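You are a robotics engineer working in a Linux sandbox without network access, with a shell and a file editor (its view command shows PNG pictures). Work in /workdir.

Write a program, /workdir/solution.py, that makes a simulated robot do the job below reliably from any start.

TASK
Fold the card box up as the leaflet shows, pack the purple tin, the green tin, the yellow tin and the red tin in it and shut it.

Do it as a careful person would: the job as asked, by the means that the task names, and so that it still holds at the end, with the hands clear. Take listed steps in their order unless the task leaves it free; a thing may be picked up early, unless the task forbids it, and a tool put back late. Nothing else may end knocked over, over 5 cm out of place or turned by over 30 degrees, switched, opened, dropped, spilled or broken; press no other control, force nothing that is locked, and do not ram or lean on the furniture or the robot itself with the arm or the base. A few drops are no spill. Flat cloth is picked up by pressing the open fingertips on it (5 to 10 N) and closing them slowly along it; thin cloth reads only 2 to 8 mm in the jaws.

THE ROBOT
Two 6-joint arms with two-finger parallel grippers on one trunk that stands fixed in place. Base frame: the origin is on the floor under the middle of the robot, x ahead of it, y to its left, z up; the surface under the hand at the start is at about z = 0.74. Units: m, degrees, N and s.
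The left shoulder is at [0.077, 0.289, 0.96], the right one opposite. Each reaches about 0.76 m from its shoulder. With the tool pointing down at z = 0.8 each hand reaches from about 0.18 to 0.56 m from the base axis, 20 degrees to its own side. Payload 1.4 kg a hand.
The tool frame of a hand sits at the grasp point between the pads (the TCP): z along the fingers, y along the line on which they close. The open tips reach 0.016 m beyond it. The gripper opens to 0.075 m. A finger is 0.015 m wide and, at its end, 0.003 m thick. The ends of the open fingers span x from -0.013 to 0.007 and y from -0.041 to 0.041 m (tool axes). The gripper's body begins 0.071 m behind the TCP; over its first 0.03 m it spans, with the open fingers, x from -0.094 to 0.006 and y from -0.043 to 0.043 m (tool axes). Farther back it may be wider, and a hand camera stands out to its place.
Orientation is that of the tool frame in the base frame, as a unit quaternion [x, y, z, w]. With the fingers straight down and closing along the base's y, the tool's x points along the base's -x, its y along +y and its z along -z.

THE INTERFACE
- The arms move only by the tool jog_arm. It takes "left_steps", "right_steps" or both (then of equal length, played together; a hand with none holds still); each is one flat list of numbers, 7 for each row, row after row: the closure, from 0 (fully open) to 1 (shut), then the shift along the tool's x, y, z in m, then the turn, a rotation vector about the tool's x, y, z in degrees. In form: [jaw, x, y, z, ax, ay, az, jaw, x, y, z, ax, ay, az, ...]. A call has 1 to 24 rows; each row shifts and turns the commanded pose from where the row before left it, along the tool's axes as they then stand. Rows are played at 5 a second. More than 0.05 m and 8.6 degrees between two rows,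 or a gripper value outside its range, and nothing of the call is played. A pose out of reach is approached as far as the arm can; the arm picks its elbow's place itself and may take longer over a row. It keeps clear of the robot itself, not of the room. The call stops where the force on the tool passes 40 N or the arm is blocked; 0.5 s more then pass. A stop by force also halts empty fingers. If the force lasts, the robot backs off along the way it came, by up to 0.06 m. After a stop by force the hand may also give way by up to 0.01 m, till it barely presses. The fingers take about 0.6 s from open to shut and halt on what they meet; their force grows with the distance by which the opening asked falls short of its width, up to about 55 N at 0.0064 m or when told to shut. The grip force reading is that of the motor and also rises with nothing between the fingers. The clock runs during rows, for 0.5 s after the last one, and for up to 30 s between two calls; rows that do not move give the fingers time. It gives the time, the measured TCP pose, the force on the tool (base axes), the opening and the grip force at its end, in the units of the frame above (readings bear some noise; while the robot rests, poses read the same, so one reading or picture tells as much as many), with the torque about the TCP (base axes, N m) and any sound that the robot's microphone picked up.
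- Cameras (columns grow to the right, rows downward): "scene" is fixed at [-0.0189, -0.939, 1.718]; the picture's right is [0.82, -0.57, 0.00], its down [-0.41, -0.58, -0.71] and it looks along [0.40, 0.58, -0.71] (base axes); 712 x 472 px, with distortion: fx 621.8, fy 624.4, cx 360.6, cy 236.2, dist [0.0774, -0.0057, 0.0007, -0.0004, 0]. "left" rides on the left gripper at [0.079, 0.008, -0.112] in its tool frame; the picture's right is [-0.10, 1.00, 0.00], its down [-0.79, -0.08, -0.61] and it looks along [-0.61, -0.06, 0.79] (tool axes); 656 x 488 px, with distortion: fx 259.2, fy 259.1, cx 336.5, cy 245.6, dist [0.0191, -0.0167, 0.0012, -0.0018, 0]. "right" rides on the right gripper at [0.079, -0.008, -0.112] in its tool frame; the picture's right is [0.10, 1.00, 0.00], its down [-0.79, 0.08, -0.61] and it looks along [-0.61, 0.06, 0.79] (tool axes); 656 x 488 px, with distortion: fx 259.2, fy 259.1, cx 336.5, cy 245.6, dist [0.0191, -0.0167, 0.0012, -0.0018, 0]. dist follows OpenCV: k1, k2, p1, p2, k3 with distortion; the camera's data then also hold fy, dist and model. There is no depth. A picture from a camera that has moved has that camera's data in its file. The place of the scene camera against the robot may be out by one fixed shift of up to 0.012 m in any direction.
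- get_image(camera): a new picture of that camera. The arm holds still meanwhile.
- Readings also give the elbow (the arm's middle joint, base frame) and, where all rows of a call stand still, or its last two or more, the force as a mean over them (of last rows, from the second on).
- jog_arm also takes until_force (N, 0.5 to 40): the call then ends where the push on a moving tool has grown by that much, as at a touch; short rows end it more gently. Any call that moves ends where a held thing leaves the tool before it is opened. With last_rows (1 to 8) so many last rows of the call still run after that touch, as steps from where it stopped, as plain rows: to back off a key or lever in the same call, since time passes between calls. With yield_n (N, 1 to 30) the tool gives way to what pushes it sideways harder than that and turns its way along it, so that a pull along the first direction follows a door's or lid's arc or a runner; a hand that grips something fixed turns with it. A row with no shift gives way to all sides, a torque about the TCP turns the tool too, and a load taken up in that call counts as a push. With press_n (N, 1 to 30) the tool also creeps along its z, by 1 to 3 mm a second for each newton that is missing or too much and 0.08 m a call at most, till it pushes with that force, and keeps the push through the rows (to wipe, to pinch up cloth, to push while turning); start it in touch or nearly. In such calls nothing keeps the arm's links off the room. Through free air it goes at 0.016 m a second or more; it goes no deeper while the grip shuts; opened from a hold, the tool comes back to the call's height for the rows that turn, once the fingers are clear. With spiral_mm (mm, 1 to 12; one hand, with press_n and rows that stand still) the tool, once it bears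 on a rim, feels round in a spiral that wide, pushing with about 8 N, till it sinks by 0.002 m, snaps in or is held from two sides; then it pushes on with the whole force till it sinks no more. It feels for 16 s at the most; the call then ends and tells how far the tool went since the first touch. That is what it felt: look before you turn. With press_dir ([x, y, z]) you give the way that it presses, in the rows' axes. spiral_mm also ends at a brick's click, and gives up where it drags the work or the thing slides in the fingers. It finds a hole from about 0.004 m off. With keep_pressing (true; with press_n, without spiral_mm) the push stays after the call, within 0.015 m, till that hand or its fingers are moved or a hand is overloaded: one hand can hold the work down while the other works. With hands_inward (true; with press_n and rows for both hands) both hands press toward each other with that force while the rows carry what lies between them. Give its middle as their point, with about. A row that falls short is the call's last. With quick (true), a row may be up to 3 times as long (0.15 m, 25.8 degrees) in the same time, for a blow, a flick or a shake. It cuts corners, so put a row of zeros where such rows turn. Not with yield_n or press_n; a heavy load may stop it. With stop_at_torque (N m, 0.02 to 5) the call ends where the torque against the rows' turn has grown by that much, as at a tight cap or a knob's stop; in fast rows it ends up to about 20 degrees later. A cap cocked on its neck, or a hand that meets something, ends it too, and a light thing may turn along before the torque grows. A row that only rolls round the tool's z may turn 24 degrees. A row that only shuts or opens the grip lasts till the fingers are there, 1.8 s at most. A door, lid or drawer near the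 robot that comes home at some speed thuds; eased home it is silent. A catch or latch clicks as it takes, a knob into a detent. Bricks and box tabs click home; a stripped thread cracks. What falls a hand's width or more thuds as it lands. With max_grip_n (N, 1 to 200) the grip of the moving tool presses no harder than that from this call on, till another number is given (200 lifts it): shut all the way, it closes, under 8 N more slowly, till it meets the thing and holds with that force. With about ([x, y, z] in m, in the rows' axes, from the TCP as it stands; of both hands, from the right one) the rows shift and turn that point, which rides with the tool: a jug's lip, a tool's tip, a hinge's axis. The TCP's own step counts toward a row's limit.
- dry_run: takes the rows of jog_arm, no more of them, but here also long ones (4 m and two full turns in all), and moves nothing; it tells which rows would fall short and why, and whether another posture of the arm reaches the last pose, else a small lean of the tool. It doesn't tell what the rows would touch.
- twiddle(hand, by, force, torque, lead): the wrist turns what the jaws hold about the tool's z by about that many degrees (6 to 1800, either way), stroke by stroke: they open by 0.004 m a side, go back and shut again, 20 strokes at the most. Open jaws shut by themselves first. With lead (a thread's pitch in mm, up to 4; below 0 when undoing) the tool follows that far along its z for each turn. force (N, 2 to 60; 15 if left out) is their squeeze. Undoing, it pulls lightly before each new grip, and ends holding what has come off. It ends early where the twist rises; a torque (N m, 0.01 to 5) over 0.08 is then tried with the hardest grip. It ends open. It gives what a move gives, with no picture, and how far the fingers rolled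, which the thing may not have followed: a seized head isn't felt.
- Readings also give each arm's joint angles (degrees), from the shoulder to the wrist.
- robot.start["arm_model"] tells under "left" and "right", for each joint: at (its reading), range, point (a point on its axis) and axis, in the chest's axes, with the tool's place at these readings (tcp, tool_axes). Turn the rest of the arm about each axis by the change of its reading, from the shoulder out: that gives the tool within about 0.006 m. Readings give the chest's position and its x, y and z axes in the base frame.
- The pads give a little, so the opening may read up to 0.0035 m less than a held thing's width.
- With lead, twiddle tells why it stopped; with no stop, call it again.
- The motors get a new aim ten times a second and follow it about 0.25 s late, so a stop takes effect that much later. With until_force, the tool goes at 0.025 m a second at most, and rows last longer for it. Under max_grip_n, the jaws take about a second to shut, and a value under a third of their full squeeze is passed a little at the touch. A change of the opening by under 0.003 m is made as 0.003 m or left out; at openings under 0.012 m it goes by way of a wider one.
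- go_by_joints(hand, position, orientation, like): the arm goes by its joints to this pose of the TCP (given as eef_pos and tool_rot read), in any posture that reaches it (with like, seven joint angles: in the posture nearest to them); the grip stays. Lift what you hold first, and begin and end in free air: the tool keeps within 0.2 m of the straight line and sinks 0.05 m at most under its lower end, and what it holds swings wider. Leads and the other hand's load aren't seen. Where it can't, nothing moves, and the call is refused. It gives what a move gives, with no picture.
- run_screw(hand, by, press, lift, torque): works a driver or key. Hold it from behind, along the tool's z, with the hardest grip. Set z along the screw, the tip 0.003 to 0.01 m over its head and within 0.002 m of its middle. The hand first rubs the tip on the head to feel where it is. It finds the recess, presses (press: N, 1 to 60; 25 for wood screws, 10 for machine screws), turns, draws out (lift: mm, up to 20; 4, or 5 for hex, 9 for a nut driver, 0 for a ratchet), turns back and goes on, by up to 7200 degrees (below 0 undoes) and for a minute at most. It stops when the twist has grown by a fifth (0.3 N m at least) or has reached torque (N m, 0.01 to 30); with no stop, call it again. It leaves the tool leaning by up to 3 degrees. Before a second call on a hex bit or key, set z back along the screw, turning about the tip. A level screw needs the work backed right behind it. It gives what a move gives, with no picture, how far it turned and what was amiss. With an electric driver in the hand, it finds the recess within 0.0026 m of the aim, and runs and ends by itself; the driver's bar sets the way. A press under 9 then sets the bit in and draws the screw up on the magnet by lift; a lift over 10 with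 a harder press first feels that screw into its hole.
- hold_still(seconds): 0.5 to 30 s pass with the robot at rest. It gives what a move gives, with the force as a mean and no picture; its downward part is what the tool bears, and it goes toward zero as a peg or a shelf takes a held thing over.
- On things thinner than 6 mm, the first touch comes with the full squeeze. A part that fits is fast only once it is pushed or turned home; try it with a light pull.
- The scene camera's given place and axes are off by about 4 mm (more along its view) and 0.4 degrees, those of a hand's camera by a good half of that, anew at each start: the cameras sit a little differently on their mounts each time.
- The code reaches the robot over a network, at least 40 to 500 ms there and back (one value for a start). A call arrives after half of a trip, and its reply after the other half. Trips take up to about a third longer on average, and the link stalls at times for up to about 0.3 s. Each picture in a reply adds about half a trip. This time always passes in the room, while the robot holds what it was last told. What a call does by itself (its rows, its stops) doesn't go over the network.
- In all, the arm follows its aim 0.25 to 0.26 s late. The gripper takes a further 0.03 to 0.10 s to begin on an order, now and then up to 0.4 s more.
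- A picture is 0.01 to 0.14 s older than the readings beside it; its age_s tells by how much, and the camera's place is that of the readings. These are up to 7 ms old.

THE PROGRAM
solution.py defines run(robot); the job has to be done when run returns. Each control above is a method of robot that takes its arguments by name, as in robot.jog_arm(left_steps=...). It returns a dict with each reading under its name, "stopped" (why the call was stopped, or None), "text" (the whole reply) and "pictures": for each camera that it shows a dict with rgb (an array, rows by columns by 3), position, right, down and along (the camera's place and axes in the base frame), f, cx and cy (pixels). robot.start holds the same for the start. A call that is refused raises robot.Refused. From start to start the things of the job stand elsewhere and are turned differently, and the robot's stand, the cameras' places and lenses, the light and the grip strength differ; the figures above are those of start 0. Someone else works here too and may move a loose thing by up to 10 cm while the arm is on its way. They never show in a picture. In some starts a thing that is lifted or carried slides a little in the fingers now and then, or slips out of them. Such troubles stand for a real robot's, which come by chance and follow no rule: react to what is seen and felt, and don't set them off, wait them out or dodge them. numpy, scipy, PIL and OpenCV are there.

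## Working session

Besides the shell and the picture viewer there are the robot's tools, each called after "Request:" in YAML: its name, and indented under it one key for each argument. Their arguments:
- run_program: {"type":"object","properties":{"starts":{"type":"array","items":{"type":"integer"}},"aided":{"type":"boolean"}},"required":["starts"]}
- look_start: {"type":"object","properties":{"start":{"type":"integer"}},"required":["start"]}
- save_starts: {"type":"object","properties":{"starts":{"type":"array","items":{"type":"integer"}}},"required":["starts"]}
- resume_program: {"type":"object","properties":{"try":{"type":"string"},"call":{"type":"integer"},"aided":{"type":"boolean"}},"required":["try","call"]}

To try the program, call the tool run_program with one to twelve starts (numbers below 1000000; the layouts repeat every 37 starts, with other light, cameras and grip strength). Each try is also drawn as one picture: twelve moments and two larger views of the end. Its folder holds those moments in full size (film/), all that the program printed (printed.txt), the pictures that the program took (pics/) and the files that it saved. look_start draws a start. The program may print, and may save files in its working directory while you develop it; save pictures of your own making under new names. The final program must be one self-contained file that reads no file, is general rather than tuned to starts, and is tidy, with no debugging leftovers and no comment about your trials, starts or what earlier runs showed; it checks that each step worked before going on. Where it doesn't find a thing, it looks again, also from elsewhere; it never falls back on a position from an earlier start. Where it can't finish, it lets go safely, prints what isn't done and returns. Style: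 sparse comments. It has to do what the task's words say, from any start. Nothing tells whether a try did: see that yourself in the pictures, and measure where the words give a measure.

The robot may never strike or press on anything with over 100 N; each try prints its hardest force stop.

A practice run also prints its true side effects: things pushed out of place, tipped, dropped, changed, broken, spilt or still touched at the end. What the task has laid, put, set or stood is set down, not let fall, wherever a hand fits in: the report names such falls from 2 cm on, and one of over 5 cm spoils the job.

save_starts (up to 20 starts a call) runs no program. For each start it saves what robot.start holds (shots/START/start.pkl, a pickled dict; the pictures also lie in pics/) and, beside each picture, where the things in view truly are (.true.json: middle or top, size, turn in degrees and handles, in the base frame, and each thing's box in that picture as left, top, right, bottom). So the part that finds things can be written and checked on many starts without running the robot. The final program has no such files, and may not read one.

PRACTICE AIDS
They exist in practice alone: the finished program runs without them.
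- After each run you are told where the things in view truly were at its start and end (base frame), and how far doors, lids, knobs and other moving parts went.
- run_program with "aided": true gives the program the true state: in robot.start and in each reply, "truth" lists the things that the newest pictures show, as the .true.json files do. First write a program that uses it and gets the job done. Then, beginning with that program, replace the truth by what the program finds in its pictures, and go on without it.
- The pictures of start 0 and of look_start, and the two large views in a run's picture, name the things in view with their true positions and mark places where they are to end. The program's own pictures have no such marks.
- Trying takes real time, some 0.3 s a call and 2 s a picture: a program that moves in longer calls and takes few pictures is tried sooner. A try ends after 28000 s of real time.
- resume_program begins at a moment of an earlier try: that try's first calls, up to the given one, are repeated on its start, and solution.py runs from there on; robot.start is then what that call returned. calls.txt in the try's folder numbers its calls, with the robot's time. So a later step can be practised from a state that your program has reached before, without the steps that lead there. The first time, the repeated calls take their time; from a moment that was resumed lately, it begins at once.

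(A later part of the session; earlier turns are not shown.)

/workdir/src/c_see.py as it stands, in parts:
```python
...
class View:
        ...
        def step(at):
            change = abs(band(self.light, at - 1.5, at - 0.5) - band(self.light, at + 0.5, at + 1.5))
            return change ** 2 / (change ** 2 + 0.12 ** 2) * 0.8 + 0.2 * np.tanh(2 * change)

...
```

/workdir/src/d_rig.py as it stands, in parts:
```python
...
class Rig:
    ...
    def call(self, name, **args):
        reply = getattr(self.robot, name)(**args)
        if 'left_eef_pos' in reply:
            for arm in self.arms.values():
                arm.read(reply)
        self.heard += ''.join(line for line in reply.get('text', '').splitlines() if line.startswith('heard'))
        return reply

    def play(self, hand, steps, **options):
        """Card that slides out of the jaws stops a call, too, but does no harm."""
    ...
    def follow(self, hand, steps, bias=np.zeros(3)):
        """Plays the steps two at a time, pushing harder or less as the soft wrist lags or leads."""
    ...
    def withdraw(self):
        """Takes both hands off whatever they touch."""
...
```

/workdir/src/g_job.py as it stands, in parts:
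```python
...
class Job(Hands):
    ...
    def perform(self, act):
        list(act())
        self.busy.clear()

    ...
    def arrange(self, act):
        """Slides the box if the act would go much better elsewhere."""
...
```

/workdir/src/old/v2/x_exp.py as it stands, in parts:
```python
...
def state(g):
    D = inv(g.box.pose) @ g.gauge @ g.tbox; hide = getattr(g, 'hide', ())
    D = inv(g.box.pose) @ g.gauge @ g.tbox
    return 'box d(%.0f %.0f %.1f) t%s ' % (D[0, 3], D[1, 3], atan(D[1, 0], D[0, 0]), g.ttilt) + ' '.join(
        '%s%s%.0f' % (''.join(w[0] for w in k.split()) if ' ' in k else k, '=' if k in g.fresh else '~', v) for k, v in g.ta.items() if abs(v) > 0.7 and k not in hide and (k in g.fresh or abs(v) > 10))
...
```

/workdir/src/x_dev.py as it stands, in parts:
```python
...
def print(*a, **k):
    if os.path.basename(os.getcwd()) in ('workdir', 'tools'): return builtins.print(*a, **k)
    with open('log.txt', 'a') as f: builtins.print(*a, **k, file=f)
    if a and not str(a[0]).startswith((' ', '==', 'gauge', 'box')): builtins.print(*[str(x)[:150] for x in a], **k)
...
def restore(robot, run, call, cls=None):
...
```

```bash
cd /workdir && cat src/e_eyes.py
```

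```text
# The way, in the tool's axes, in which the camera has a clear view past the fingers.
GAZE = np.array([-0.235, 0, 0.972])
RAW_CAMERA, CAMERA, PLACE = [10] * 3 + [2.5] * 3, [2] * 3 + [0.5] * 3, [5, 5, 2]
Sighting = namedtuple('Sighting', 'hand q box weight place lens')


class Lookout(Rig):
    """Finds the things, calibrates the arms on the flat blank and keeps track of the box."""

    def __init__(self, robot):
        super().__init__(robot)
        self.sightings, self.places, self.top, self.doing = [], [], None, 'find the things'

    def view(self, hand, q=None, lens=None):
        arm, other = self.arms[hand], self.arms[OTHER[hand]]
        q = arm.links if q is None else q
        return View(lens or arm.lens, arm.camera(q), np.vstack([arm.balls(q, arm.width), other.balls(other.links, other.width)]), self.top)

    def picture(self, hand):
        return self.view(hand, lens=self.call('get_image', camera=hand)['pictures'][hand])

    def sights(self, hand, targets, distances):
        """Joint angles in easy reach at which the hand's camera has one of the targets in plain view."""
        arm = self.arms[hand]
        index, roll, tilt, toward, far = (a[:, 0] for a in grid(range(len(targets)), range(-180, 180, 30), [12, 30, 45], range(0, 360, 45), distances))
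        poses = placed(shift(*np.array(targets)[index].T) @ ori(roll, tilt, toward), arm.mount[:3, 3] + far[:, None] * GAZE)
        score = self.rate(hand, poses[:, None], GAPE)
        return arm.solve(poses[(score > 0.9) & (apply(poses, TIP)[:, 2] > TABLE + 45)])[0]

    def find_blank(self):
        guess = shift(390, -100, TABLE)
        for attempt in range(4):
            views = {hand: self.picture(hand) for hand in HANDS}
            places = [locate([view], box_shape(Box(guess), view), guess, (200, 260, 45), (15, 5))[0] for view in views.values()]
            fits = [fit_box(view, Box(place), RAW_CAMERA + [0] * 3, {}) for view, place in zip(views.values(), places)]
            best = np.argmax([fit.matched.sum() * sound(fit, 1) if fit else 0 for fit in fits])
            if sound(fits[best], 85):
                self.box, self.places = Box(places[best]), [places[best]]
                for hand in (HANDS[best], HANDS[1 - best]):
                    self.calibrate(hand, views[hand].lens)
                return
            for hand, arm in self.arms.items():
                self.move(hand, shift(z=20) @ arm.goal @ rz(20 * (-1) ** attempt * (attempt + 1) * SIDE[hand]))
        raise Trouble('found no flat box')

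    def survey(self):
        """Looks at the blank in postures as unlike as may be."""
        x, y = self.box.pose[:2, 3]
        self.fixtures.update(leaflet=leaflet_solid(shift(x + 130, y, TABLE)), wall=wall_solid(min(y - 350, -450)))
        for hand in ('right', 'left'):
            arm, taken = self.arms[hand], len(self.sightings)
            targets = apply(self.box.pose, [(0, y + 70 * SIDE[hand], 0) for y in (-70, 30)])
            options = self.sights(hand, targets, [230, 310])
            tried, scale = [arm.q], np.array([2, 2, 2, 1, 1, 0.6])
            while len(self.sightings) < taken + 7 and len(tried) < 12 and len(options):
                i = np.argmax(cdist(options * scale, tried * scale).min(1))
                q, options = options[i], np.delete(options, i, 0)
                view = self.view(hand, q)
                if view.outline(self.box, view.pose).seen.sum() > 90:
                    tried.append(q)
                    with suppress(Trouble):
                        self.go(hand, arm.true(q))
                        self.calibrate(hand, self.picture(hand).lens)
            if len(self.sightings) < taken + 4:
                raise Trouble(f'the {hand} camera lost the flat box')

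    def look_around(self):
        """Finds the leaflet, the table's edges and the tins."""
        x, y = self.box.pose[:2, 3]
        views = [View(s.lens, self.arms[s.hand].camera(s.q), self.arms[s.hand].balls(s.q, GAPE)) for s in self.sightings]
        for hand in HANDS:
            self.park(hand)
        scene = self.call('get_image', camera='scene')['pictures']['scene']
        wide = views + [View(scene, camera_pose(scene), np.vstack([arm.balls(arm.q, arm.width) for arm in self.arms.values()]))]
        foot = self.seek('leaflet', wide, leaflet_shape(), shift(x + 200, y, TABLE), (120, 180, 12), (10, 3))
        # The table reaches at least as far as the blank.
        blank = apply(self.box.pose, RIM)
        edges = []
        for heading, least in ((180, x - 130), (-90, blank[:, 1].min() + 20), (90, blank[:, 1].max() + 40)):
            axis = heading % 180 // 90
            guess = shift(*((least, y) if axis == 0 else (x, least)), TABLE) @ rz(heading) @ shift(80)
            pose, score = locate(wide, edge_shape(150 if axis else 280), guess, (130 * (1 - axis), 130 * axis, 0))
            print('  edge', heading, pose[:2, 3].round(), '%.2f' % score)  #d
            edges.append(pose[axis, 3] if score > 0.15 else least)
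        self.top = np.array([edges[:2], (foot[0, 3], edges[2])])
        self.fixtures.update(leaflet=leaflet_solid(foot), wall=wall_solid(edges[1] - 20))
        views += self.glance(np.array([foot[0, 3] - 130, edges[2] - 70, TABLE]))
        for colour in HUES:
            self.find_tin(colour, views)

    def calibrate(self, hand, lens):
        arm = self.arms[hand]
        view = self.view(hand, lens=lens)
        fit = fit_box(view, self.box, RAW_CAMERA + [0] * 3, {})
        if not sound(fit, 70):
            place = locate([view], box_shape(self.box, view), self.box.pose, (130, 130, 30))[0]
            fit = fit_box(view, Box(place), RAW_CAMERA + [0] * 3, {})
            if not sound(fit, 70):
                return
            if norm((place - self.box.pose)[:2, 3]) > 25:
                self.box = Box(place)
                self.places.append(place)
        weight = np.linalg.cholesky(inv(fit.covariance[:6, :6] + np.diag([1.0] * 3 + [0.17 ** 2] * 3))).T
        self.sightings.append(Sighting(hand, arm.q.copy(), inv(fit.camera) @ fit.box.pose, weight, len(self.places) - 1, lens))

        def unpack(z):
            return dict(zip(HANDS, z[:36].reshape(2, 18))), np.array(self.places) @ shift(z[36::3], z[37::3]) @ rz(z[38::3])

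        def residual(z):
            cal, places = unpack(z)
            misses = [s.weight @ untwist(s.box @ inv(places[s.place]) @ self.arms[s.hand].camera(s.q, cal[s.hand])) for s in self.sightings]
            return np.concatenate([z[:36] / np.tile(CAL_SPREAD, 2)] + misses)

        guess = np.concatenate([self.arms[h].cal for h in HANDS] + [np.zeros(3 * len(self.places))])
        z = least_squares(residual, guess, loss='soft_l1', f_scale=2.0, x_scale=np.r_[CAL_SPREAD, CAL_SPREAD, [5, 5, 1] * len(self.places)], max_nfev=8).x
        print('  cal', hand, fit.matched.sum(), fit.seen.sum(), untwist(inv(view.pose) @ fit.camera).round(1), 'rms %.2f' % residual(z)[36:].std())  #d
        cal, places = unpack(z)
        self.box.pose, self.places = places[-1], list(places)
        for arm in self.arms.values():
            arm.cal = cal[arm.hand]

    def glance(self, target):
        """A picture of a place from as steep above as may be, if there is one to be had."""
        hand = 'left' if target[1] > -80 else 'right'
        arm, options = self.arms[hand], self.sights(hand, [target], [260, 330])
        if len(options) == 0:
            return []
        steepness = -unit(target - arm.camera(options)[:, :3, 3])[:, 2]
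        self.go(hand, arm.true(options[np.argmax(steepness - norm(options - arm.q, axis=1) / 1000)]), GAPE)
        return [self.picture(hand)]

    def seek(self, what, views, shape, guess, spans, steps=(10, 3)):
        """Finds a thing in the pictures at hand, or else in new ones from elsewhere."""
        views = list(views)
        for attempt in range(5):
            pose, score = locate(views, shape, guess, spans, steps) if views else (guess, 0)
            print('  seek', what, pose[:2, 3].round(), '%.2f' % score)  #d
            if score > 0.15 or attempt == 4:
                break
            views += self.glance(guess[:3, 3] + np.r_[spans[:2], 0] * [(0, 0.7, 0), (-0.3, 0, 0), (0, -0.6, 0), (0.4, 0.6, 0)][attempt])
        if score <= 0.15:
            raise Trouble('found no ' + what)
        return pose

    def find_tin(self, colour, views=()):
        self.tins.pop(colour, None)
        spans = np.r_[(self.top[1] - self.top[0]) / 2 + [30, 60], 0]
        self.tins[colour] = self.seek(colour + ' tin', views, tin_shape(colour), shift(*self.top.mean(0) + [30, 0], TABLE), spans, (7, 3))[:3, 3]

    def on_table(self, points, margin):
        return ((points[..., :2] > self.top[0] + margin) & (points[..., :2] < self.top[1] + [99, -margin])).all(-1)

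    def doubts(self, loose=()):
        bent = [name for name, angle in self.box.angles.items() if angle or ('ear' in name and self.box.angles[PANELS[name].parent] > 40)]
        return {name: 3 for name in bent} | {name: 4 for name in loose}

    def accept(self, fit):
        self.box = Box(fit.box.pose, {name: max(float(angle), -30 if 'ear' in name else 0) for name, angle in fit.box.angles.items()})

    def refit(self, view, doubts, without=()):
        """Fits the box where it was, or where it has been moved to."""
        def worth(fit):
            return fit.matched.sum() - 0.4 * fit.seen.sum() if sound(fit, 15) else 0

        best = fit_box(view, self.box, CAMERA + PLACE, doubts, without)
        if sound(best, 25, share=0.76):
            return best
        wide = fit_box(view, self.box, CAMERA + [18, 18, 4], doubts, without)
        for pose in [locate([view], box_shape(self.box, view), self.box.pose, (130, 130, 30))[0]] + ([wide.box.pose] if wide else []):
            fit = fit_box(view, Box(pose, self.box.angles), CAMERA + PLACE, doubts, without)
            if worth(fit) > 1.1 * worth(best) + 4:
                best = fit
        return best

    def look(self, hand):
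        """Looks at the box from where the hand is about to work. Gives the move that sets planned poses right."""
        view = self.picture(hand)
        fit = self.refit(view, self.doubts())
        self.record('look', hand, view, fit)  #d
        if not sound(fit, 15):
            if fit and fit.matched.sum() < 0.4 * fit.seen.sum() > 16:
                raise Trouble('the box does not look as it did')
            return np.eye(4)
        if norm(apply(inv(self.box.pose) @ fit.box.pose, RIM) - RIM, axis=1).mean() > 14:
            self.box.pose = fit.box.pose
            raise Trouble('the box has been moved')
        error = view.pose @ inv(fit.camera) @ fit.box.pose @ inv(self.box.pose)
        tip = apply(self.arms[hand].pose, TIP) - [0, 0, 25]
        self.box.pose = fit.box.pose
        return placed(shift(*apply(error, tip)) @ rz(yaw_of(error)), tip)

    def vantage(self, names, tried):
        """The hand and posture from which these creases and the box's place would be measured best."""
        wanted = moved_by(names) if names else moved_by(['base'])
        target = rim_points(panel_poses(self.box, np.eye(4)))[0][wanted].mean(0)
        target += 0.25 * (self.box.pose[:3, 3] - target)
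        doubts, rated = self.doubts(names) | {name: 30 for name in names}, []
        spread = np.r_[CAMERA, PLACE, list(doubts.values())]
        for hand, arm in self.arms.items():
            options = self.sights(hand, [target], [210, 280])
            for q in np.random.default_rng(len(tried)).permutation(options)[:22]:
                view = self.view(hand, q)
                outline = view.outline(self.box, view.pose)
                J = slopes(view, self.box, view.pose, list(doubts), np.zeros(len(spread)), outline)
                weight = np.where(outline.on_table, 0.3, np.where(CUT & (outline.cut > 1.5), 0.2, 0.02))[outline.seen]
                left = np.sqrt(np.diag(inv(J.T @ (J * weight[:, None]) + np.diag(spread ** -2.0))))
                cost = sum(left[9 + list(doubts).index(name)] for name in names) / max(len(names), 1) + left[6:9].sum() / 3
                cost += 20 / (1 + np.sum(outline.seen & wanted & CUT)) + 200 / (1 + outline.seen.sum()) + norm(q - arm.q) / 250
                cost += 3 * np.clip(1 - np.median(outline.slant[wanted]) / 0.35, 0, 1) * bool(names)
                rated.append((cost + 5 * sum(norm(view.pose[:3, 3] - eye) < 100 for eye in tried), hand, q))
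        if not rated:
            raise Trouble('found no place to look from')
        return min(rated, key=lambda option: option[0])[1:]

    def inspect(self, *scans):
        """Measures the box's place and some creases. Each scan gives rows of angles that these might have."""
        names, tried, faint = [name for angles in scans for name in angles], [], []
        for _ in range(6):
            hand, q = self.vantage(names, tried)
            tried.append(self.arms[hand].camera(q)[:3, 3])
            try:
                self.go(hand, self.arms[hand].true(q))
            except Trouble:
                self.withdraw()
                continue
            view = self.picture(hand)
            fit = self.measure(view, scans)
            self.record('inspect', hand, view, fit, scans)  #d
            if sound(fit, 30) and all(sound(fit, 6, moved_by(angles), 0.4) for angles in scans):
                found = np.array([fit.box.angles[name] for name in names])
                if all(sound(fit, 6, moved_by(angles), 0.62) for angles in scans) or any(abs(found - earlier).max() < 5 for earlier in faint):
                    return self.accept(fit)
                faint.append(found)
        raise Trouble('could not make out the box')

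    def measure(self, view, scans):
        names = [name for angles in scans for name in angles]
        steady = {name: doubt for name, doubt in self.doubts().items() if name not in names}
        fit = self.refit(view, steady, names)
        if not sound(fit, 20):
            return None
        box = fit.box
        for i, angles in enumerate(scans):
            box = box.but(scan(view, box, fit.camera, angles, [name for later in scans[i + 1:] for name in later]))
        return fit_box(view, box, CAMERA + PLACE, self.doubts(names))
```

```bash
cd /workdir && cat src/c_see.py; cat tools/lg.sh tools/final.sh tools/mk.sh; cat tmp/r.py
```

```text
def within(outline, points):
    corners = np.array(outline, float)
    out = (np.roll(corners, -1, 0) - corners)[:, ::-1] * [1, -1]
    return (points[..., :2] @ out.T < (corners * out).sum(1)).all(-1)


def rims():
    """Points along each panel's outline, the way out of the panel at them, and whether the card is cut there or creased."""
    rows = []
    for index, (name, panel) in enumerate(PANELS.items()):
        corners = np.array(panel.outline, float)
        joined = [other.outline for key, other in PANELS.items() if other.parent == name or key == panel.parent]
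        for a, b in zip(corners, np.roll(corners, -1, 0)):
            count, out = int(norm(b - a) / 8), (b - a)[::-1] * [1, -1] / norm(b - a)
            for point in a + np.outer(np.arange(count) + 0.5, b - a) / max(count, 1):
                tab = name == 'inner' and out[1] > 0.9 and 31 < abs(point[0]) < 64
                rows.append((index, *point + [0, 2.8 * tab], CARD / 2, *out, 0, not any(within(other, point + 2 * out) for other in joined)))
    rows = np.array(rows)
    return rows[:, 0].astype(int), rows[:, 1:4], rows[:, 4:7], rows[:, 7] > 0


OWNER, RIM, OUTWARD, CUT = rims()
# Of each rim point, in the picture: the edge of the broad face, the way out, the cut's width, what lies behind it, how squarely it is seen.
Outline = namedtuple('Outline', 'pixels normals cut seen on_table slant')
Fit = namedtuple('Fit', 'box camera covariance seen matched')


def moved_by(names):
    return np.isin(list(PANELS), family(*names))[OWNER]


def unit(v):
    return v / (norm(v, axis=-1, keepdims=True) + 1e-9)


def panel_poses(box, camera):
    return inv(camera)[..., None, :, :] @ np.stack(np.broadcast_arrays(*map(box.panel, PANELS)), -3)


def rim_points(panels):
    """In the camera's frame: the rim points, the way out, and the normal of the inner face."""
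    x, y, z, origin = np.moveaxis(panels[..., OWNER, :3, :], -1, 0)
    return origin + x * RIM[:, :1] + y * RIM[:, 1:2] + z * RIM[:, 2:], x * OUTWARD[:, :1] + y * OUTWARD[:, 1:2], z


def first_hit(panels, ends):
    """How far along the ray to each rim point another panel comes, and which."""
    shares = []
    for index, (T, panel) in enumerate(zip(np.moveaxis(inv(panels), -3, 0), PANELS.values())):
        eye, rays = T[..., None, :3, 3], ends @ np.swapaxes(T[..., :3, :3], -1, -2)
        share = (CARD / 2 - eye[..., 2]) / (rays[..., 2] + 1e-9)
        inside = within(panel.outline, eye + share[..., None] * rays)
        shares.append(np.where(inside & (share > 0) & (OWNER != index), share, np.inf))
    return np.min(shares, 0), np.argmin(shares, 0)


class View:
    """What a camera sees from a pose, past the balls that stand for the arms."""

    def __init__(self, lens, pose, centres, top=None):
        self.lens, self.pose, self.top = lens, pose, top
        rows, columns = lens['rgb'].shape[:2]
        u, v = np.meshgrid((np.arange(2, columns, 4) - lens['cx']) / lens['f'], (np.arange(2, rows, 4) - lens['cy']) / lens['f'])
        centres = apply(inv(pose), centres)
        ratio = np.resize(RADII + np.where(abs(RADII - 13) < 2, 10, 3.5), len(centres)) / norm(centres, axis=1)
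        hidden = unit(np.dstack([u, v, np.ones_like(u)])) @ unit(centres[ratio < 0.9]).T > np.sqrt(1 - ratio[ratio < 0.9] ** 2)
        self.free = np.where(cv2.resize(hidden.any(-1).astype(np.uint8), (columns, rows)), np.nan, 1).astype(np.float32)

    @cached_property
    def logs(self):
        return np.log(cv2.GaussianBlur(self.lens['rgb'].astype(np.float32), (0, 0), 0.7) + 8) * self.free[..., None]

    @cached_property
    def warmth(self):
        """Tells card from table in any light."""
        return self.logs[..., 0] - self.logs[..., 2]

    @cached_property
    def light(self):
        return self.logs.mean(-1)

    def project(self, points):
        x, y = np.moveaxis(points[..., :2] / np.maximum(points[..., 2:], 1), -1, 0)
        k1, k2, p1, p2, k3 = self.lens['dist']
        r2 = np.minimum(x * x + y * y, 3.0)
        gain = 1 + r2 * (k1 + r2 * (k2 + r2 * k3))
        u, v = x * gain + 2 * p1 * x * y + p2 * (r2 + 2 * x * x), y * gain + p1 * (r2 + 2 * y * y) + 2 * p2 * x * y
        return np.stack([self.lens['f'] * u + self.lens['cx'], self.lens['fy'] * v + self.lens['cy']], -1)

    def outline(self, box, camera):
        panels = panel_poses(box, camera)
        points, out, up = rim_points(panels)
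        inner = (points * up).sum(-1) < 0
        near = np.where(inner[..., None], up, -up) * CARD / 2
        pixels = self.project(points + near)
        normals = unit(self.project(points + near + np.cross(up, out)) - pixels)[..., ::-1] * [1, -1]
        normals *= np.sign(((self.project(points + near + out) - pixels) * normals).sum(-1, keepdims=True))
        cut = np.maximum(((self.project(points - near) - pixels) * normals).sum(-1), 0)
        depth = norm(points, axis=-1)
        covered = first_hit(panels, points + near - out)[0] < 1
        share, behind = first_hit(panels, points + 3 * out)
        alike = abs((np.take_along_axis(panels[..., :3, 2], behind[..., None], -2) * up).sum(-1)) > 0.9
        merged = ((share - 1) * depth < 6) & (alike | inner | ((share - 1) * depth < -6))
        seen = ~covered & ~merged & (points[..., 2] > 40) & np.isfinite(read(self.free, pixels))
        on_table = np.isinf(share)
        if self.top is not None:
            rays = (points + 5 * out) @ camera[:3, :3].T
            spots = camera[:2, 3] + rays[..., :2] * (TABLE - camera[2, 3]) / np.minimum(rays[..., 2:], -1e-3)
            on_table &= ((spots > self.top[0]) & (spots < self.top[1])).all(-1)
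        return Outline(pixels, normals, cut, seen, on_table, abs((points * up).sum(-1)) / depth)

    def strength(self, outline, offsets):
        """How much the picture looks like the card's edge, at these offsets across the outline. Not a number where hidden."""
        pixels, normals, cut, _, on_table, _ = (part[outline.seen] for part in outline)
        along_edge = normals[:, None, None, ::-1] * [1, -1] * np.array([-4.5, -1.5, 1.5, 4.5])[:, None]

        def band(image, *distances, gather=np.mean):
            spots = [pixels[:, None] + normals[:, None] * (offsets + np.reshape(d, (-1, 1)))[..., None] for d in distances]
            return np.mean([gather(read(image, spot[:, :, None] + along_edge), -1) for spot in spots], 0)

        def step(at):
            change = abs(band(self.light, at - 1.5, at - 0.5) - band(self.light, at + 0.5, at + 1.5))
            return change ** 2 / (change ** 2 + 0.12 ** 2) * 0.8 + 0.2 * np.tanh(2 * change)

        inside, outside = band(self.warmth, -3, -1), band(self.warmth, cut + 1, cut + 3)
        beside = np.minimum(band(self.light, -2), band(self.light, cut + 2) + 0.3 * on_table[:, None])
        dark = np.clip((beside - band(self.light, 0.35 * cut, 0.65 * cut, gather=np.min) - 0.04) / 0.35, -0.3, 1.2)
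        share = np.clip(cut * np.broadcast_to(CUT, outline.seen.shape)[outline.seen] / 2 - 0.4, 0, 0.75)[:, None]
        shade = (1 - share) * (step(0) + step(cut)) / 2 + share * dark
        return np.where(on_table[:, None], 0.4 * shade + 0.6 * np.clip((inside - outside) / 0.55, -0.5, 1), 0.8 * shade)


def read(image, pixels):
    flat = np.resize(pixels.astype(np.float32), (pixels.size // 2048 + 1, 1024, 2))
    values = cv2.remap(image, flat, None, cv2.INTER_LINEAR, borderValue=(np.nan,) * 4)
    return values.reshape(-1, *image.shape[2:])[:pixels.size // 2].reshape(pixels.shape[:-1] + image.shape[2:])


def varied(box, camera, names, z):
    """The box and the camera with changes: of the camera's pose, of the box's place, of the named angles."""
    turned = Rotation.from_rotvec(z[..., 3:6], degrees=True).as_matrix()
    error = shift(*z.T[:3])
    error[..., :3, :3] = turned
    pose = box.pose @ shift(z[..., 6], z[..., 7]) @ rz(z[..., 8])
    return Box(pose, box.angles | {name: box.angles[name] + z[..., 9 + i] for i, name in enumerate(names)}), camera @ error


def slopes(view, box, camera, names, z, outline):
    """How far each point of the outline moves across it with each change."""
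    points = rim_points(panel_poses(*varied(box, camera, names, z + 0.01 * np.eye(len(z) + 1, len(z)))))[0]
    pixels = view.project(points[:, outline.seen])
    return ((pixels[:-1] - pixels[-1]) * outline.normals[outline.seen]).sum(-1).T / 0.01


def sound(fit, least, points=slice(None), share=0.5):
    return fit is not None and fit.matched[points].sum() >= max(least, share * fit.seen[points].sum())


def fit_box(view, box, spreads, doubts, without=()):
    """Draws the model's outline to the edges in the picture. Spreads are those of the camera's pose and the box's place."""
    names = list(doubts)
    spread = np.r_[spreads, list(doubts.values())] + 1e-3
    z, used = np.zeros(len(spread)), ~moved_by(without)
    for scale in (1, 0.6, 0.35, 0.2, 0.1, 0.04, 0, 0):
        outline = view.outline(*varied(box, view.pose, names, z))
        outline = outline._replace(seen=outline.seen & used)
        if outline.seen.sum() < 12:
            return None
        J = slopes(view, box, view.pose, names, z, outline)
        doubt = np.minimum(np.hypot(scale * norm(J * spread, axis=1), 1.2), 20)
        offsets = np.linspace(-2, 2, 33) * doubt[:, None]
        strength = view.strength(outline, offsets)
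        hidden = np.isnan(strength[:, 16])
        best = np.argmax(np.nan_to_num(strength) * np.exp(-(offsets / doubt[:, None]) ** 2 / 8), 1)[:, None]
        found, strength = (np.take_along_axis(a, best, 1)[:, 0] for a in (offsets, np.nan_to_num(strength)))
        change = np.zeros(len(z))
        for _ in range(4):
            miss = (found - J @ change) / doubt
            weight = np.clip(strength - 0.15, 0, 1) / (1 + miss ** 2) ** 2 / doubt ** 2 * ~hidden
            H = J.T @ (J * weight[:, None]) + np.diag(spread ** -2)
            change = np.linalg.solve(H, J.T @ (weight * found) - z / spread ** 2)
        z += change
    covariance = inv(H)
    seen, matched = np.zeros((2, len(RIM)), bool)
    seen[outline.seen], matched[outline.seen] = ~hidden, (strength > 0.3) & (abs(miss) < 1.2)
    return Fit(*varied(box, view.pose, names, z), covariance, seen, matched)


def scan(view, box, camera, angles, without):
    """Of rows of angles for some creases, those that the picture bears out best."""
    outline = view.outline(box.but(angles), camera)
    outline = outline._replace(seen=outline.seen & ~moved_by(without))
    strength = view.strength(outline, np.array([[-1.2, 0, 1.2]])).max(1)
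    evidence = np.zeros(outline.seen.shape)
    evidence[outline.seen] = np.nan_to_num(strength - np.where(outline.on_table[outline.seen], 0.35, 0.22))
    # All edges of a panel that is seen edge on fall on one line.
    best = np.argmax(np.where(evidence > 0, np.clip(outline.slant / 0.12, 0.35, 1), 1) * evidence @ np.where(CUT, 1, 0.3))
    return {name: row[best] for name, row in angles.items()}


# A shape to look for: points on its outline, the way out at them, and a tone that is higher inside than outside.
Shape = namedtuple('Shape', 'points outward tone')
# Each tin's hue, how far it may be off, and the least saturation.
HUES = {'purple': (46, 38, 0.12), 'green': (237, 32, 0.12), 'yellow': (283, 19, 0.35), 'red': (351, 24, 0.25)}


def straight(a, b, outward, count):
    return np.linspace(a, b, count), np.tile(outward, (count, 1))


def box_shape(box, view):
    points, outward, _ = rim_points(panel_poses(box, box.pose))
    panels, V = panel_poses(box, view.pose), inv(view.pose) @ box.pose
    on_rim = np.isinf(first_hit(panels, apply(V, points + 4 * outward))[0]) & (first_hit(panels, apply(V, points - outward))[0] > 1)
    return Shape(points[on_rim][::2], outward[on_rim][::2], lambda logs: (logs[..., 0] - logs[..., 2]) / 0.45)


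def leaflet_shape():
    edges = [straight([0, -205, 0], [0, 205, 0], [0, 0, -1], 40)] + [straight([0, 210 * s, 10], [0, 210 * s, 120], [0, s, 0], 12) for s in (-1, 1)]
    return Shape(*(apply(ry(LEAFLET_LEAN), np.vstack(part)) for part in zip(*edges)), lambda logs: logs.mean(-1) / 0.5)


def edge_shape(half):
    return Shape(*straight([0, -half, 0], [0, half, 0], [1, 0, 0], 40), lambda logs: (logs[..., 2] - logs[..., 0]) / 0.6)


def tin_shape(colour):
    def tone(logs):
        hue, leeway, least = HUES[colour]
        red, blue = logs[..., 0] - logs[..., 1] - 0.04, logs[..., 2] - logs[..., 1] + 0.07
        off = abs((atan(blue, red) - hue + 180) % 360 - 180)
        likeness = np.clip(np.minimum((leeway - off) / 7, (np.hypot(red, blue) - least) / 0.15), 0, 1)
        return cv2.morphologyEx(np.nan_to_num(likeness), cv2.MORPH_CLOSE, np.ones((5, 5), np.uint8)) + 0 * likeness

    around = np.arange(0, 360, 15)
    outward = np.c_[cos(around), sin(around), 0 * around]
    return Shape(TIN_RADIUS * outward + [0, 0, TIN_HEIGHT - 3], outward, tone)


def locate(views, shape, guess, spans, steps=(10, 3)):
    """Searches so far along x and y and in turn from a guess, in ever finer steps. Gives the best pose and its score."""
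    tones = [shape.tone(view.logs) for view in views]
    for step in steps:
        sizes = np.array([step, step, step / 3])
        x, y, turned = (a[:, 0] for a in grid(*(np.arange(-n, n + 1) * size for n, size in zip(np.ceil(spans / sizes), sizes))))
        poses, scores = shift(x, y) @ guess @ rz(turned), []
        for view, tone in zip(views, tones):
            parts = np.array_split(inv(view.pose) @ poses, 1 + len(poses) * len(shape.points) // 100000)
            pairs = ([read(tone, view.project(apply(part, shape.points + d * shape.outward))) for d in (-step, step)] for part in parts)
            scores.append(np.concatenate([np.nansum(np.clip(a - b, -0.3, 1) - 0.3, 1) for a, b in pairs]))
        scores = norm(np.maximum(scores, 0), axis=0) + 0.01 * np.sum(scores, 0)
        guess, spans = poses[np.argmax(scores)], np.minimum(spans, 1.5 * sizes)
    return guess, scores.max() / len(shape.points)
#!/bin/bash
# tools/lg.sh RUN [from-pattern] [lines]
grep -v "^  cal \|^  seek\|^  edge\|checkpoint\|^  land" /workdir/runs/$1/log.txt | sed -n "/${2:-.}/,\$p" | head -${3:-60} | sed 's/  */ /g; s/\[ /[/g; s/\. / /g; s/\.\]/]/g' | cut -c1-${4:-150}
#!/bin/bash
cd /workdir; cat src/[a-w]_*.py src/y_run.py | grep -v '#d$' > solution.py; python3 -m py_compile solution.py; wc -l solution.py
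#!/bin/bash
cd /workdir; cat src/[a-w]_*.py src/x_dev.py "$@" > solution.py; python3 -m py_compile solution.py
def run(robot):
    g = restore(robot, '079_start8', 253); g.verbose = 2; g.watch = ['front', 'top', 'inner', 'near side', 'far side', 'near front ear', 'far front ear']
    g.box.angles.update(front=0, top=0, inner=25)
    try: g.arrange(g.roll_front); g.perform(g.roll_front)
    except Trouble as t: print(t)
    print('  end', g.state('left'))
```

```bash
cd /workdir && cat src/a_kin.py; cat tmp/qs.py; cat runs/080*/log.txt | cut -c1-150 | head -70
```

```text
"""Folds the card box, packs the four tins and shuts the lid. Lengths are in mm, angles in degrees."""
import re
from collections import namedtuple
from contextlib import suppress
from functools import cached_property, partial

import cv2
import numpy as np
from scipy.optimize import least_squares
from scipy.sparse.csgraph import dijkstra
from scipy.spatial.distance import cdist
from scipy.spatial.transform import Rotation

HANDS = ('left', 'right')
OTHER = {'left': 'right', 'right': 'left'}
SIDE = {'left': 1, 'right': -1}
TABLE = 740.0


class Trouble(Exception):
    pass


class Unreachable(Trouble):
    pass


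# Poses are 4 x 4 matrices; most of these functions also take stacks of them.

def sin(a):
    return np.sin(np.radians(a))


def cos(a):
    return np.cos(np.radians(a))


def atan(y, x):
    return np.degrees(np.arctan2(y, x))


def shift(x=0.0, y=0.0, z=0.0):
    p = np.stack(np.broadcast_arrays(x, y, z), -1)
    T = np.tile(np.eye(4), p.shape[:-1] + (1, 1))
    T[..., :3, 3] = p
    return T


def turn(i, j, angle):
    T = np.tile(np.eye(4), np.shape(angle) + (1, 1))
    T[..., i, i] = T[..., j, j] = cos(angle)
    T[..., j, i], T[..., i, j] = sin(angle), -sin(angle)
    return T


def rx(angle):
    return turn(1, 2, angle)


def ry(angle):
    return turn(2, 0, angle)


def rz(angle):
    return turn(0, 1, angle)


inv, norm = np.linalg.inv, np.linalg.norm


def frame(R, p):
    T = shift(*p)
    T[:3, :3] = R
    return T


def twist(v):
    return frame(Rotation.from_rotvec(v[3:], degrees=True).as_matrix(), v[:3])


def untwist(T):
    return np.r_[T[:3, 3], Rotation.from_matrix(T[:3, :3]).as_rotvec(degrees=True)]


def apply(T, points):
    points = np.asarray(points, float)
    out = np.atleast_2d(points) @ np.swapaxes(T[..., :3, :3], -1, -2) + T[..., None, :3, 3]
    return out[..., 0, :] if points.ndim == 1 else out


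def flatten(T):
    return shift(T[0, 3], T[1, 3], TABLE) @ rz(yaw_of(T))


def grid(*axes):
    """All combinations of the values, one column for each axis."""
    return [a.reshape(-1, 1) for a in np.meshgrid(*axes, indexing='ij')]


def along(T, *vector):
    return (T[..., :3, :3] @ np.stack(np.broadcast_arrays(*vector), -1)[..., None].astype(float))[..., 0]


def placed(R, point):
    """Poses turned as R that have this point of the tool at R's origin."""
    return R @ shift(*np.moveaxis(-np.asarray(point, float), -1, 0))


def yaw_of(T):
    return atan(T[..., 1, 0], T[..., 0, 0])


DOWN = ry(180)


def ori(roll=0, tilt=0, toward=0):
    """Fingers down, rolled about the vertical, then the tips leaned by tilt toward a heading."""
    return rz(toward) @ ry(-tilt) @ rz(roll - toward) @ DOWN


# The arms. Joint angles are in the right arm's sense for both.

UPPER, FORE, FORE_BEND, WRIST = 264.0, np.hypot(245, 60), atan(60, 245), 74.0
TOOL = ry(90) @ shift(43.9, 0, 166.3)
LOWEST = np.array([-148, -88, 2, -88, -88, -118])
HIGHEST = np.array([148, 118, 175, 88, 88, 118])
STIFFNESS = np.array([5760.0, 6110, 4890, 244, 244, 192])
STICTION = np.array([0.08, 0.2, 0.1, 0.4, 0.42, 0.5])
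FLEX = np.array([0.25, 0.38, 0.38, 0.18, 0.18, 0.05])
GAPE = 75.0
TIP = np.array([0, 0, 16.0])


def shoulder(hand):
    return shift(60, 300 * SIDE[hand], 960)


def chain(hand, q):
    """The frame of each joint, and the tool's."""
    q = np.moveaxis(q, -1, 0)
    frames = [shoulder(hand) @ rz(q[0])]
    for link in (shift(20) @ ry(q[1]), shift(z=UPPER) @ ry(q[2]), shift(-60, 0, 245) @ ry(q[3] - 90),
                 shift(WRIST) @ rz(-q[4]), rx(q[5]), TOOL):
        frames.append(frames[-1] @ link)
    return frames


def fk(hand, q):
    return chain(hand, q)[-1]


def ik(hand, T):
    """Joint angles for a tool pose, and how far the wrist is within full stretch."""
    hub = inv(shoulder(hand)) @ T @ inv(TOOL)
    x, y, z = np.moveaxis(hub[..., :3, 3], -1, 0)
    yaw = atan(y, x)
    M = rz(-yaw) @ hub
    pitch = (atan(-M[..., 2, 0], M[..., 0, 0]) + 90) % 360 - 90
    swing = -np.degrees(np.arcsin(np.clip(M[..., 1, 0], -1, 1)))
    M = rz(swing) @ ry(-pitch) @ M
    r, z = np.hypot(x, y) - 20 - WRIST * cos(pitch), z + WRIST * sin(pitch)
    bend = np.degrees(np.arccos(np.clip((r * r + z * z - UPPER ** 2 - FORE ** 2) / (2 * UPPER * FORE), -1, 1)))
    lift, elbow = atan(r, z) - atan(FORE * sin(bend), UPPER + FORE * cos(bend)), bend + FORE_BEND
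    q = np.stack([yaw, lift, elbow, pitch + 90 - lift - elbow, swing, atan(M[..., 2, 1], M[..., 1, 1])], -1)
    return q, UPPER + FORE - np.hypot(r, z)


def compliance(hand, q, point):
    """How far each joint yields for each newton along x, y and z at a point of the tool."""
    frames = chain(hand, q)
    place = (frames[-1] @ shift(*np.moveaxis(point, -1, 0)))[..., :3, 3]
    levers = [sign * np.cross(F[..., :3, axis], place - F[..., :3, 3])
              for F, axis, sign in zip(frames, (2, 1, 1, 1, 2, 0), (1, 1, 1, 1, -1, 1))]
    return np.stack(levers, -2) / STIFFNESS[:, None]


def tool_pose(reply, hand):
    return frame(Rotation.from_quat(reply[hand + '_tool_rot']).as_matrix(), np.multiply(reply[hand + '_eef_pos'], 1000))


def camera_pose(picture):
    u, _, v = np.linalg.svd(np.array([picture['right'], picture['down'], picture['along']], float).T)
    return frame(u @ v, np.multiply(picture['position'], 1000))


# A hand as balls: x, y, z, radius, and with which finger (-1, 0, 1) the ball moves.
FINGER = [(14, 1.8, (5, -1, -6)), (8, 2.5, (4.5, -4, -12)), (0, 3.2, (4, -7, -18)), (-9, 4.5, (2.5, -12, -26)),
          (-20, 6, (1, -12, -24, -36)), (-33, 8.5, (-1.5, -18, -34, -50)), (-52, 12, (-5, -28, -51, -74))]
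BALLS = np.array([(x, s * r, z, r, s) for z, r, xs in FINGER for x in xs for s in (-1, 1)]
                 + [(x, y, -72 if y else -85, 14, 0) for x in (-7, -44, -81) for y in (-30, 0, 30)]
                 + [(-44, 0, z, 31, 0) for z in (-105, -135, -166)] + [(79, 0, -125, 22, 0), (35, 0, -115, 18, 0)])
RADII = np.r_[BALLS[:, 3], [42] * 3, [40] * 7]
FROM_TIP = np.r_[norm(BALLS[:, [0, 2]] - TIP[[0, 2]], axis=1), [200] * 10]
BULKY = RADII > 8
ON_FINGER = np.r_[BALLS[:, 4] != 0, [False] * 10]


def balls(hand, q, width):
    frames = chain(hand, q)
    tool = frames[-1]
    spread = (np.asarray(width)[..., None] / 2 * BALLS[:, 4])[..., None] * tool[..., None, :3, 1]
    wrist = apply(frames[3], [(WRIST, 0, 50), (35, 0, 50), (0, 0, 0)])
    fore = apply(frames[2], [(-60, 0, z) for z in (200, 150, 100, 50)] + [(0, 0, 0)])
    upper = apply(frames[1], [(0, 0, 200), (0, 0, 130)])
    return np.concatenate([apply(tool, BALLS[:, :3]) + spread, wrist, fore, upper], -2)
# quasi-static roll: tip position prescribed, friction mu, creases elastoplastic (k=1 units)
import numpy as np
S=lambda a:np.sin(np.radians(a)); C=lambda a:np.cos(np.radians(a))
def M(th,mx,c=1):
    load=lambda t:c*np.where(t<11,t,11+0.435*(t-11))
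    return np.where(th>=mx,load(th),load(mx)-c*(mx-th))
def geo(f,t,i):
    T=51*np.array([C(f),S(f)]); I=T+6.9*np.array([C(f+t),S(f+t)]); h=f+t+i
    return T,I,np.array([C(h),S(h)]),np.array([-S(h),C(h)])
def tip(f,t,i,ov):
    T,I,e,n=geo(f,t,i); return I+(50-ov)*e-1.5*n
from scipy.optimize import least_squares
def sim(rows,err=(0,0),mu=0.42,pre=45):
    st=np.linspace(0,len(rows)-1,8*(len(rows)-1)+1); R=np.array([np.interp(st,range(len(rows)),c) for c in np.transpose(rows)]).T
    x=np.array([*R[0,:3],50-R[0,3]]); mx=np.array([0,11,pre]); out=[]
    for s,r in zip(st,R):
        P=tip(*r)+np.array(err)*min(1,s)
        def res(z,mode,d0):
            f,t,i,d,N,Tt=z; T,I,e,n=geo(f,t,i); p=I+d*e-1.5*n; F=N*n-Tt*e
            cr=lambda a:a[0]*F[1]-a[1]*F[0]
            return [*(p-P),cr(p)-M(f,mx[0]),cr(p-T)-M(t,mx[1],2.9),cr(p-I)-M(i,mx[2]),(d-d0) if mode==0 else 40*(Tt-mode*mu*N)]
        z=least_squares(res,[*x,0.5,0],args=(0,x[3])).x
        if abs(z[5])>mu*z[4]: z=least_squares(res,z,args=(np.sign(z[5]),0)).x
        x=z[:4]; mx=np.maximum(mx,x[:3]); T,I,e,n=geo(*x[:3])
        out.append([s,*x,*(4.5*(z[4]*n-z[5]*e))])
    return np.array(out)
np.set_printoptions(suppress=True,precision=1,linewidth=150)
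old=[(15,12,28,22),(42,14,29,13),(72,12,24,9),(88,16,28,8),(87,26,54,9),(85,26,88,14),(88,32,114,14)]
new=[(15,4,28,18),(36,5,30,16),(58,6,35,14),(72,10,48,14),(78,15,68,15),(80,22,92,16),(85,32,114,15)]
for name,rows in(('old',old),('new',new)):
    print(name); print(sim(rows)[::8])
    for mu in(0.3,0.42):
        print(mu,[(e,'f%.0f d%.0f-%.0f'%(o[:,1].max(),o[:,4].min(),o[:,4].max())) for e in((0,0),(-5,0),(5,0),(0,5),(0,-5),(-4,4),(-4,-4)) for o in [sim(rows,e,mu)]])
  plan press the tabs home 0.99 cost 0.87 work 1.14 hold 1.08 gap 0.99
  plan fold the front wall 0.94 cost 0.24 work 0.94 hold 1.32 gap 1.18
  v [15] facing [-1] cant [0] [-45]
  look #255 left 149/198 fix [-1.9  4.2  3. ] d(4 -0 0.1) fs=72/76
  land right -2.5 F -1.1 -> -6.9 [-0.6  0.5  1.2]
  hold right [-20. -67.   4.] tilt 0 [ -0.   1. -24.]
    0 lag [ 0.  1. -2.] [-1. -4. -1.] w0 front=0 top=-0 inner=25 ns=74 fs=76 nfe=81 ffe=84
    2 lag [-1.  1. -1.] [ 1. -4. -2.] w0 front=0 top=-0 inner=25 ns=74 fs=76 nfe=81 ffe=84
    4 lag [ 0.  2. -1.] [-0. -4. -2.] w0 front=-0 top=0 inner=28 ns=74 fs=76 nfe=81 ffe=84
    6 lag [2. 3. 3.] [-1. -1.  2.] w0 front=4 top=2 inner=30 ns=74 fs=76 nfe=81 ffe=84
    8 lag [-0.  2.  3.] [-1. -1.  3.] w0 front=9 top=4 inner=35 ns=74 fs=76 nfe=81 ffe=84
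    10 lag [-0.  1.  2.] [ 1. -1.  3.] w0 front=15 top=6 inner=41 ns=74 fs=76 nfe=81 ffe=84
    12 lag [-1. -1.  3.] [ 0. -2.  3.] w0 front=24 top=7 inner=42 ns=74 fs=76 nfe=81 ffe=84
    14 lag [-1. -1.  3.] [ 0. -1.  3.] w13 front=35 top=8 inner=44 ns=74 fs=76 nfe=81 ffe=84
    16 lag [-1.  0.  0.] [-2. -3.  1.] w24 front=46 top=8 inner=44 ns=74 fs=76 nfe=81 ffe=84
    18 lag [ 2.  1. -1.] [-2. -4.  0.] w35 front=54 top=8 inner=46 ns=74 fs=76 nfe=81 ffe=84
    20 lag [ 2.  0. -2.] [ 3. -2. -1.] w45 front=60 top=9 inner=48 ns=74 fs=76 nfe=81 ffe=84
    22 lag [ 3.  1. -3.] [ 2. -2. -3.] w50 front=63 top=11 inner=54 ns=74 fs=76 nfe=81 ffe=84
    24 lag [ 1. -0. -0.] [ 4. -2. -3.] w56 front=64 top=12 inner=65 ns=74 fs=76 nfe=81 ffe=84
    26 lag [ 1. -3.  1.] [ 2.  0. -4.] w53 front=60 top=12 inner=84 ns=74 fs=76 nfe=81 ffe=84
    28 lag [ 1.  3. -2.] [ 4. -2. -7.] w53 front=68 top=12 inner=88 ns=74 fs=76 nfe=94 ffe=88
    30 lag [-1. 11. -9.] [  1.   1. -10.] w47 front=80 top=11 inner=88 ns=78 fs=78 nfe=112 ffe=106
    32 lag [ -1.  16. -15.] [  0.   1. -20.] w44 front=88 top=8 inner=92 ns=83 fs=82 nfe=125 ffe=118
the left hand is held up
  end d(4 -0 0.0) ns=83 nfe=125 inner=92 front=88 top=8 fs=82 ffe=118
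```

```bash
cd /workdir
tools/e <<'E'
sub('f',"""        self.follow(hand, there[5:] + there[-1:] * 2)
        print('  over', self.state('scene'))  #d
""","""        bias = self.follow(hand, there[5:] + there[-1:] * 2)
        print('  over', self.state('scene'))  #d
        for depth in getattr(self, 'cyc', ()):  #d
            n = len(home) - 2 if depth > 50 else depth  #d
            self.play(hand, home[:n] + home[n - 1:n])  #d
            self.call('get_image', camera='scene'); a = self.ta[name]  #d
            self.play(hand, [step._replace(force=step.force + bias) for step in there[-n:] + there[-1:] * 2])  #d
            self.call('get_image', camera='scene'); print('  cycle', n, '%.1f %.1f' % (a, self.ta[name]), name in self.fresh, self.arms[hand].force.round(), bias.round(1))  #d
""")
E
cat > tmp/r.py <<'E'
def run(robot):
    g = restore(robot, '079_start8', 146)
    for name, cyc in (('near side', [99] * 6), ('far side', [3] * 5 + [99] * 3)):
        g.cyc = cyc
        try: g.arrange(partial(g.sweep, name, 148)); g.perform(partial(g.sweep, name, 148))
        except Trouble as t: print(t); g.withdraw()
        g.call('get_image', camera='scene'); print('  end', g.ta)
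E
tools/mk.sh tmp/r.py
```

```text
(no output)
```

Request:
resume_program:
  try: "079_start8"
  call: 146
  aided: true

```text
start 8: the program ran to its end; ended at 430 s after 50 calls; force stops 0; side effects: none; picture: runs/081_start8/film.png
truly, at the start (base frame, m): card box middle [0.342, -0.068, 0.741], turned 157.0 degrees; purple tin middle [0.214, 0.196, 0.75], turned 146.0 degrees; card box inside top [0.341, -0.07, 0.743], turned 157.0 degrees; green tin middle [0.308, 0.2, 0.75], turned -167.0 degrees; yellow tin middle [0.426, 0.208, 0.75], turned 88.0 degrees; red tin middle [0.499, 0.209, 0.75], turned -90.0 degrees; card box right side middle [0.239, -0.024, 0.741], turned to 0.0 degrees (shut 90.0, open 0.0); card box right back ear middle [0.195, -0.126, 0.741], turned to 0.0 degrees (shut 90.0, open 0.0); card box back wall middle [0.298, -0.171, 0.741], turned to -0.0 degrees (shut 90.0, open 0.0); card box right front ear middle [0.284, 0.079, 0.741], turned to -0.0 degrees (shut 90.0, open 0.0); card box inner wall middle [0.409, 0.087, 0.741], turned to -0.0 degrees (shut 90.0, open 0.0); card box front wall middle [0.387, 0.035, 0.741], turned to -0.0 degrees (shut 90.0, open 0.0); card box wall top middle [0.398, 0.061, 0.741], turned to -0.0 degrees (shut 90.0, open 0.0); card box left side middle [0.445, -0.113, 0.741], turned to 0.0 degrees (shut 90.0, open 0.0); card box left back ear middle [0.401, -0.215, 0.741], turned to 0.0 degrees (shut 90.0, open 0.0); card box right lid wing middle [0.16, -0.232, 0.741], turned to 0.0 degrees (shut 90.0, open 0.0)
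truly, at the end (base frame, m): card box middle [0.38, -0.031, 0.742], turned 166.0 degrees; purple tin middle [0.214, 0.196, 0.75], turned 146.0 degrees; card box inside top [0.38, -0.033, 0.743], turned 166.0 degrees; green tin middle [0.308, 0.2, 0.75], turned -167.0 degrees; yellow tin middle [0.426, 0.208, 0.75], turned 88.0 degrees; red tin middle [0.499, 0.209, 0.75], turned -90.0 degrees; card box left side middle [0.471, -0.054, 0.766], turned to 74.1 degrees (shut 90.0, open 0.0); card box left back ear middle [0.444, -0.163, 0.766], turned to -1.0 degrees (shut 90.0, open 0.0); card box left front ear middle [0.499, 0.055, 0.766], turned to -1.0 degrees (shut 90.0, open 0.0); box leaflet middle [0.623, -0.102, 0.873], turned -95.0 degrees; card box back wall middle [0.353, -0.14, 0.742], turned to 0.0 degrees (shut 90.0, open 0.0); card box front wall middle [0.408, 0.078, 0.742], turned to 0.0 degrees (shut 90.0, open 0.0); card box right side middle [0.293, -0.009, 0.767], turned to 81.9 degrees (shut 90.0, open 0.0); card box wall top middle [0.415, 0.106, 0.742], turned to -0.0 degrees (shut 90.0, open 0.0); card box right back ear middle [0.265, -0.118, 0.767], turned to -0.8 degrees (shut 90.0, open 0.0); card box left lid wing middle [0.424, -0.272, 0.742], turned to 0.0 degrees (shut 90.0, open 0.0)
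truly, parts that move: card box right side turns from 90 (shut) to 0 (open) degrees: 0 at the start, 0 to 141.1 on the way, 81.9 at the end; card box right back ear turns from 90 (shut) to 0 (open) degrees: 0 at the start, -13.4 to 0 on the way, -0.8 at the end; card box back wall turns from 90 (shut) to 0 (open) degrees: -0 at the start, -0 to -0 on the way, 0 at the end; card box right front ear turns from 90 (shut) to 0 (open) degrees: -0 at the start, -13.4 to -0 on the way, -0.8 at the end; card box inner wall turns from 90 (shut) to 0 (open) degrees: -0 at the start, -0 to -0 on the way, -0 at the end; card box front wall turns from 90 (shut) to 0 (open) degrees: -0 at the start, -0 to 0.1 on the way, 0 at the end; card box wall top turns from 90 (shut) to 0 (open) degrees: -0 at the start, -0 to -0 on the way, -0 at the end; card box left side turns from 90 (shut) to 0 (open) degrees: 0 at the start, 0 to 138 on the way, 74.1 at the end
found no way for the left hand to move
```

```bash
cd /workdir && tools/lg.sh 081_start8 . 60 260
```

```text
 plan fold the near side 0.95 cost 0.59 work 1.50 hold 0.95 gap 1.20
 v [10] facing [-1] lean [-15] cant [-10] wide [1]
 look #148 right 68/84 fix [-0.2 0.3 1.5] d(2 -3 0.1) 
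 hold left [29 54 10] tilt 12 [-1 -1 -24]
 lag right 0 [-9 -2 -2] [4 3 0]
 over d(2 -3 0.1) ns=141 nbe=-13 nfe=-13
 cycle 8 80.7 138.4 True [4 -0 -15] [-1.7 -0.3 -1.1]
 cycle 8 80.9 138.9 True [4 0 -14] [-1.7 -0.3 -1.1]
 cycle 8 81.4 139.4 True [4 0 -13] [-1.7 -0.3 -1.1]
 cycle 8 81.8 138.4 True [3 -2 -14] [-1.7 -0.3 -1.1]
 cycle 8 81.8 137.5 True [4 -1 -13] [-1.7 -0.3 -1.1]
 cycle 8 81.8 139.2 True [4 0 -13] [-1.7 -0.3 -1.1]
 end {'near side': 81.9, 'near back ear': -0.8, 'back': 0.0, 'near front ear': -0.8, 'inner': -0.0, 'front': 0.0, 'top': -0.0, 'far side': 74.1, 'far back ear': -1.0, 'near wing': 0.0, 'lid': -0.0, 'far wing': 0.0, 'tuck': 0.0, 'far front ear': -1.0}
 plan fold the far side 0.61 cost 0.41 work 0.68 hold 0.61 gap 0.78
 v [-10] facing [1] lean [-15] cant [10] wide [1]
 look #191 right 76/79 fix [2.7 1.3 0.7] d(0 -3 -0.5) ns=74/82
 route left lack 1.42 [0.7 -0.29]
found no way for the left hand to move
 end {'near side': 81.9, 'near back ear': -0.8, 'back': 0.0, 'near front ear': -0.8, 'inner': -0.0, 'front': 0.0, 'top': -0.0, 'far side': 74.1, 'far back ear': -1.0, 'near wing': 0.0, 'lid': -0.0, 'far wing': 0.0, 'tuck': 0.0, 'far front ear': -1.0}
```

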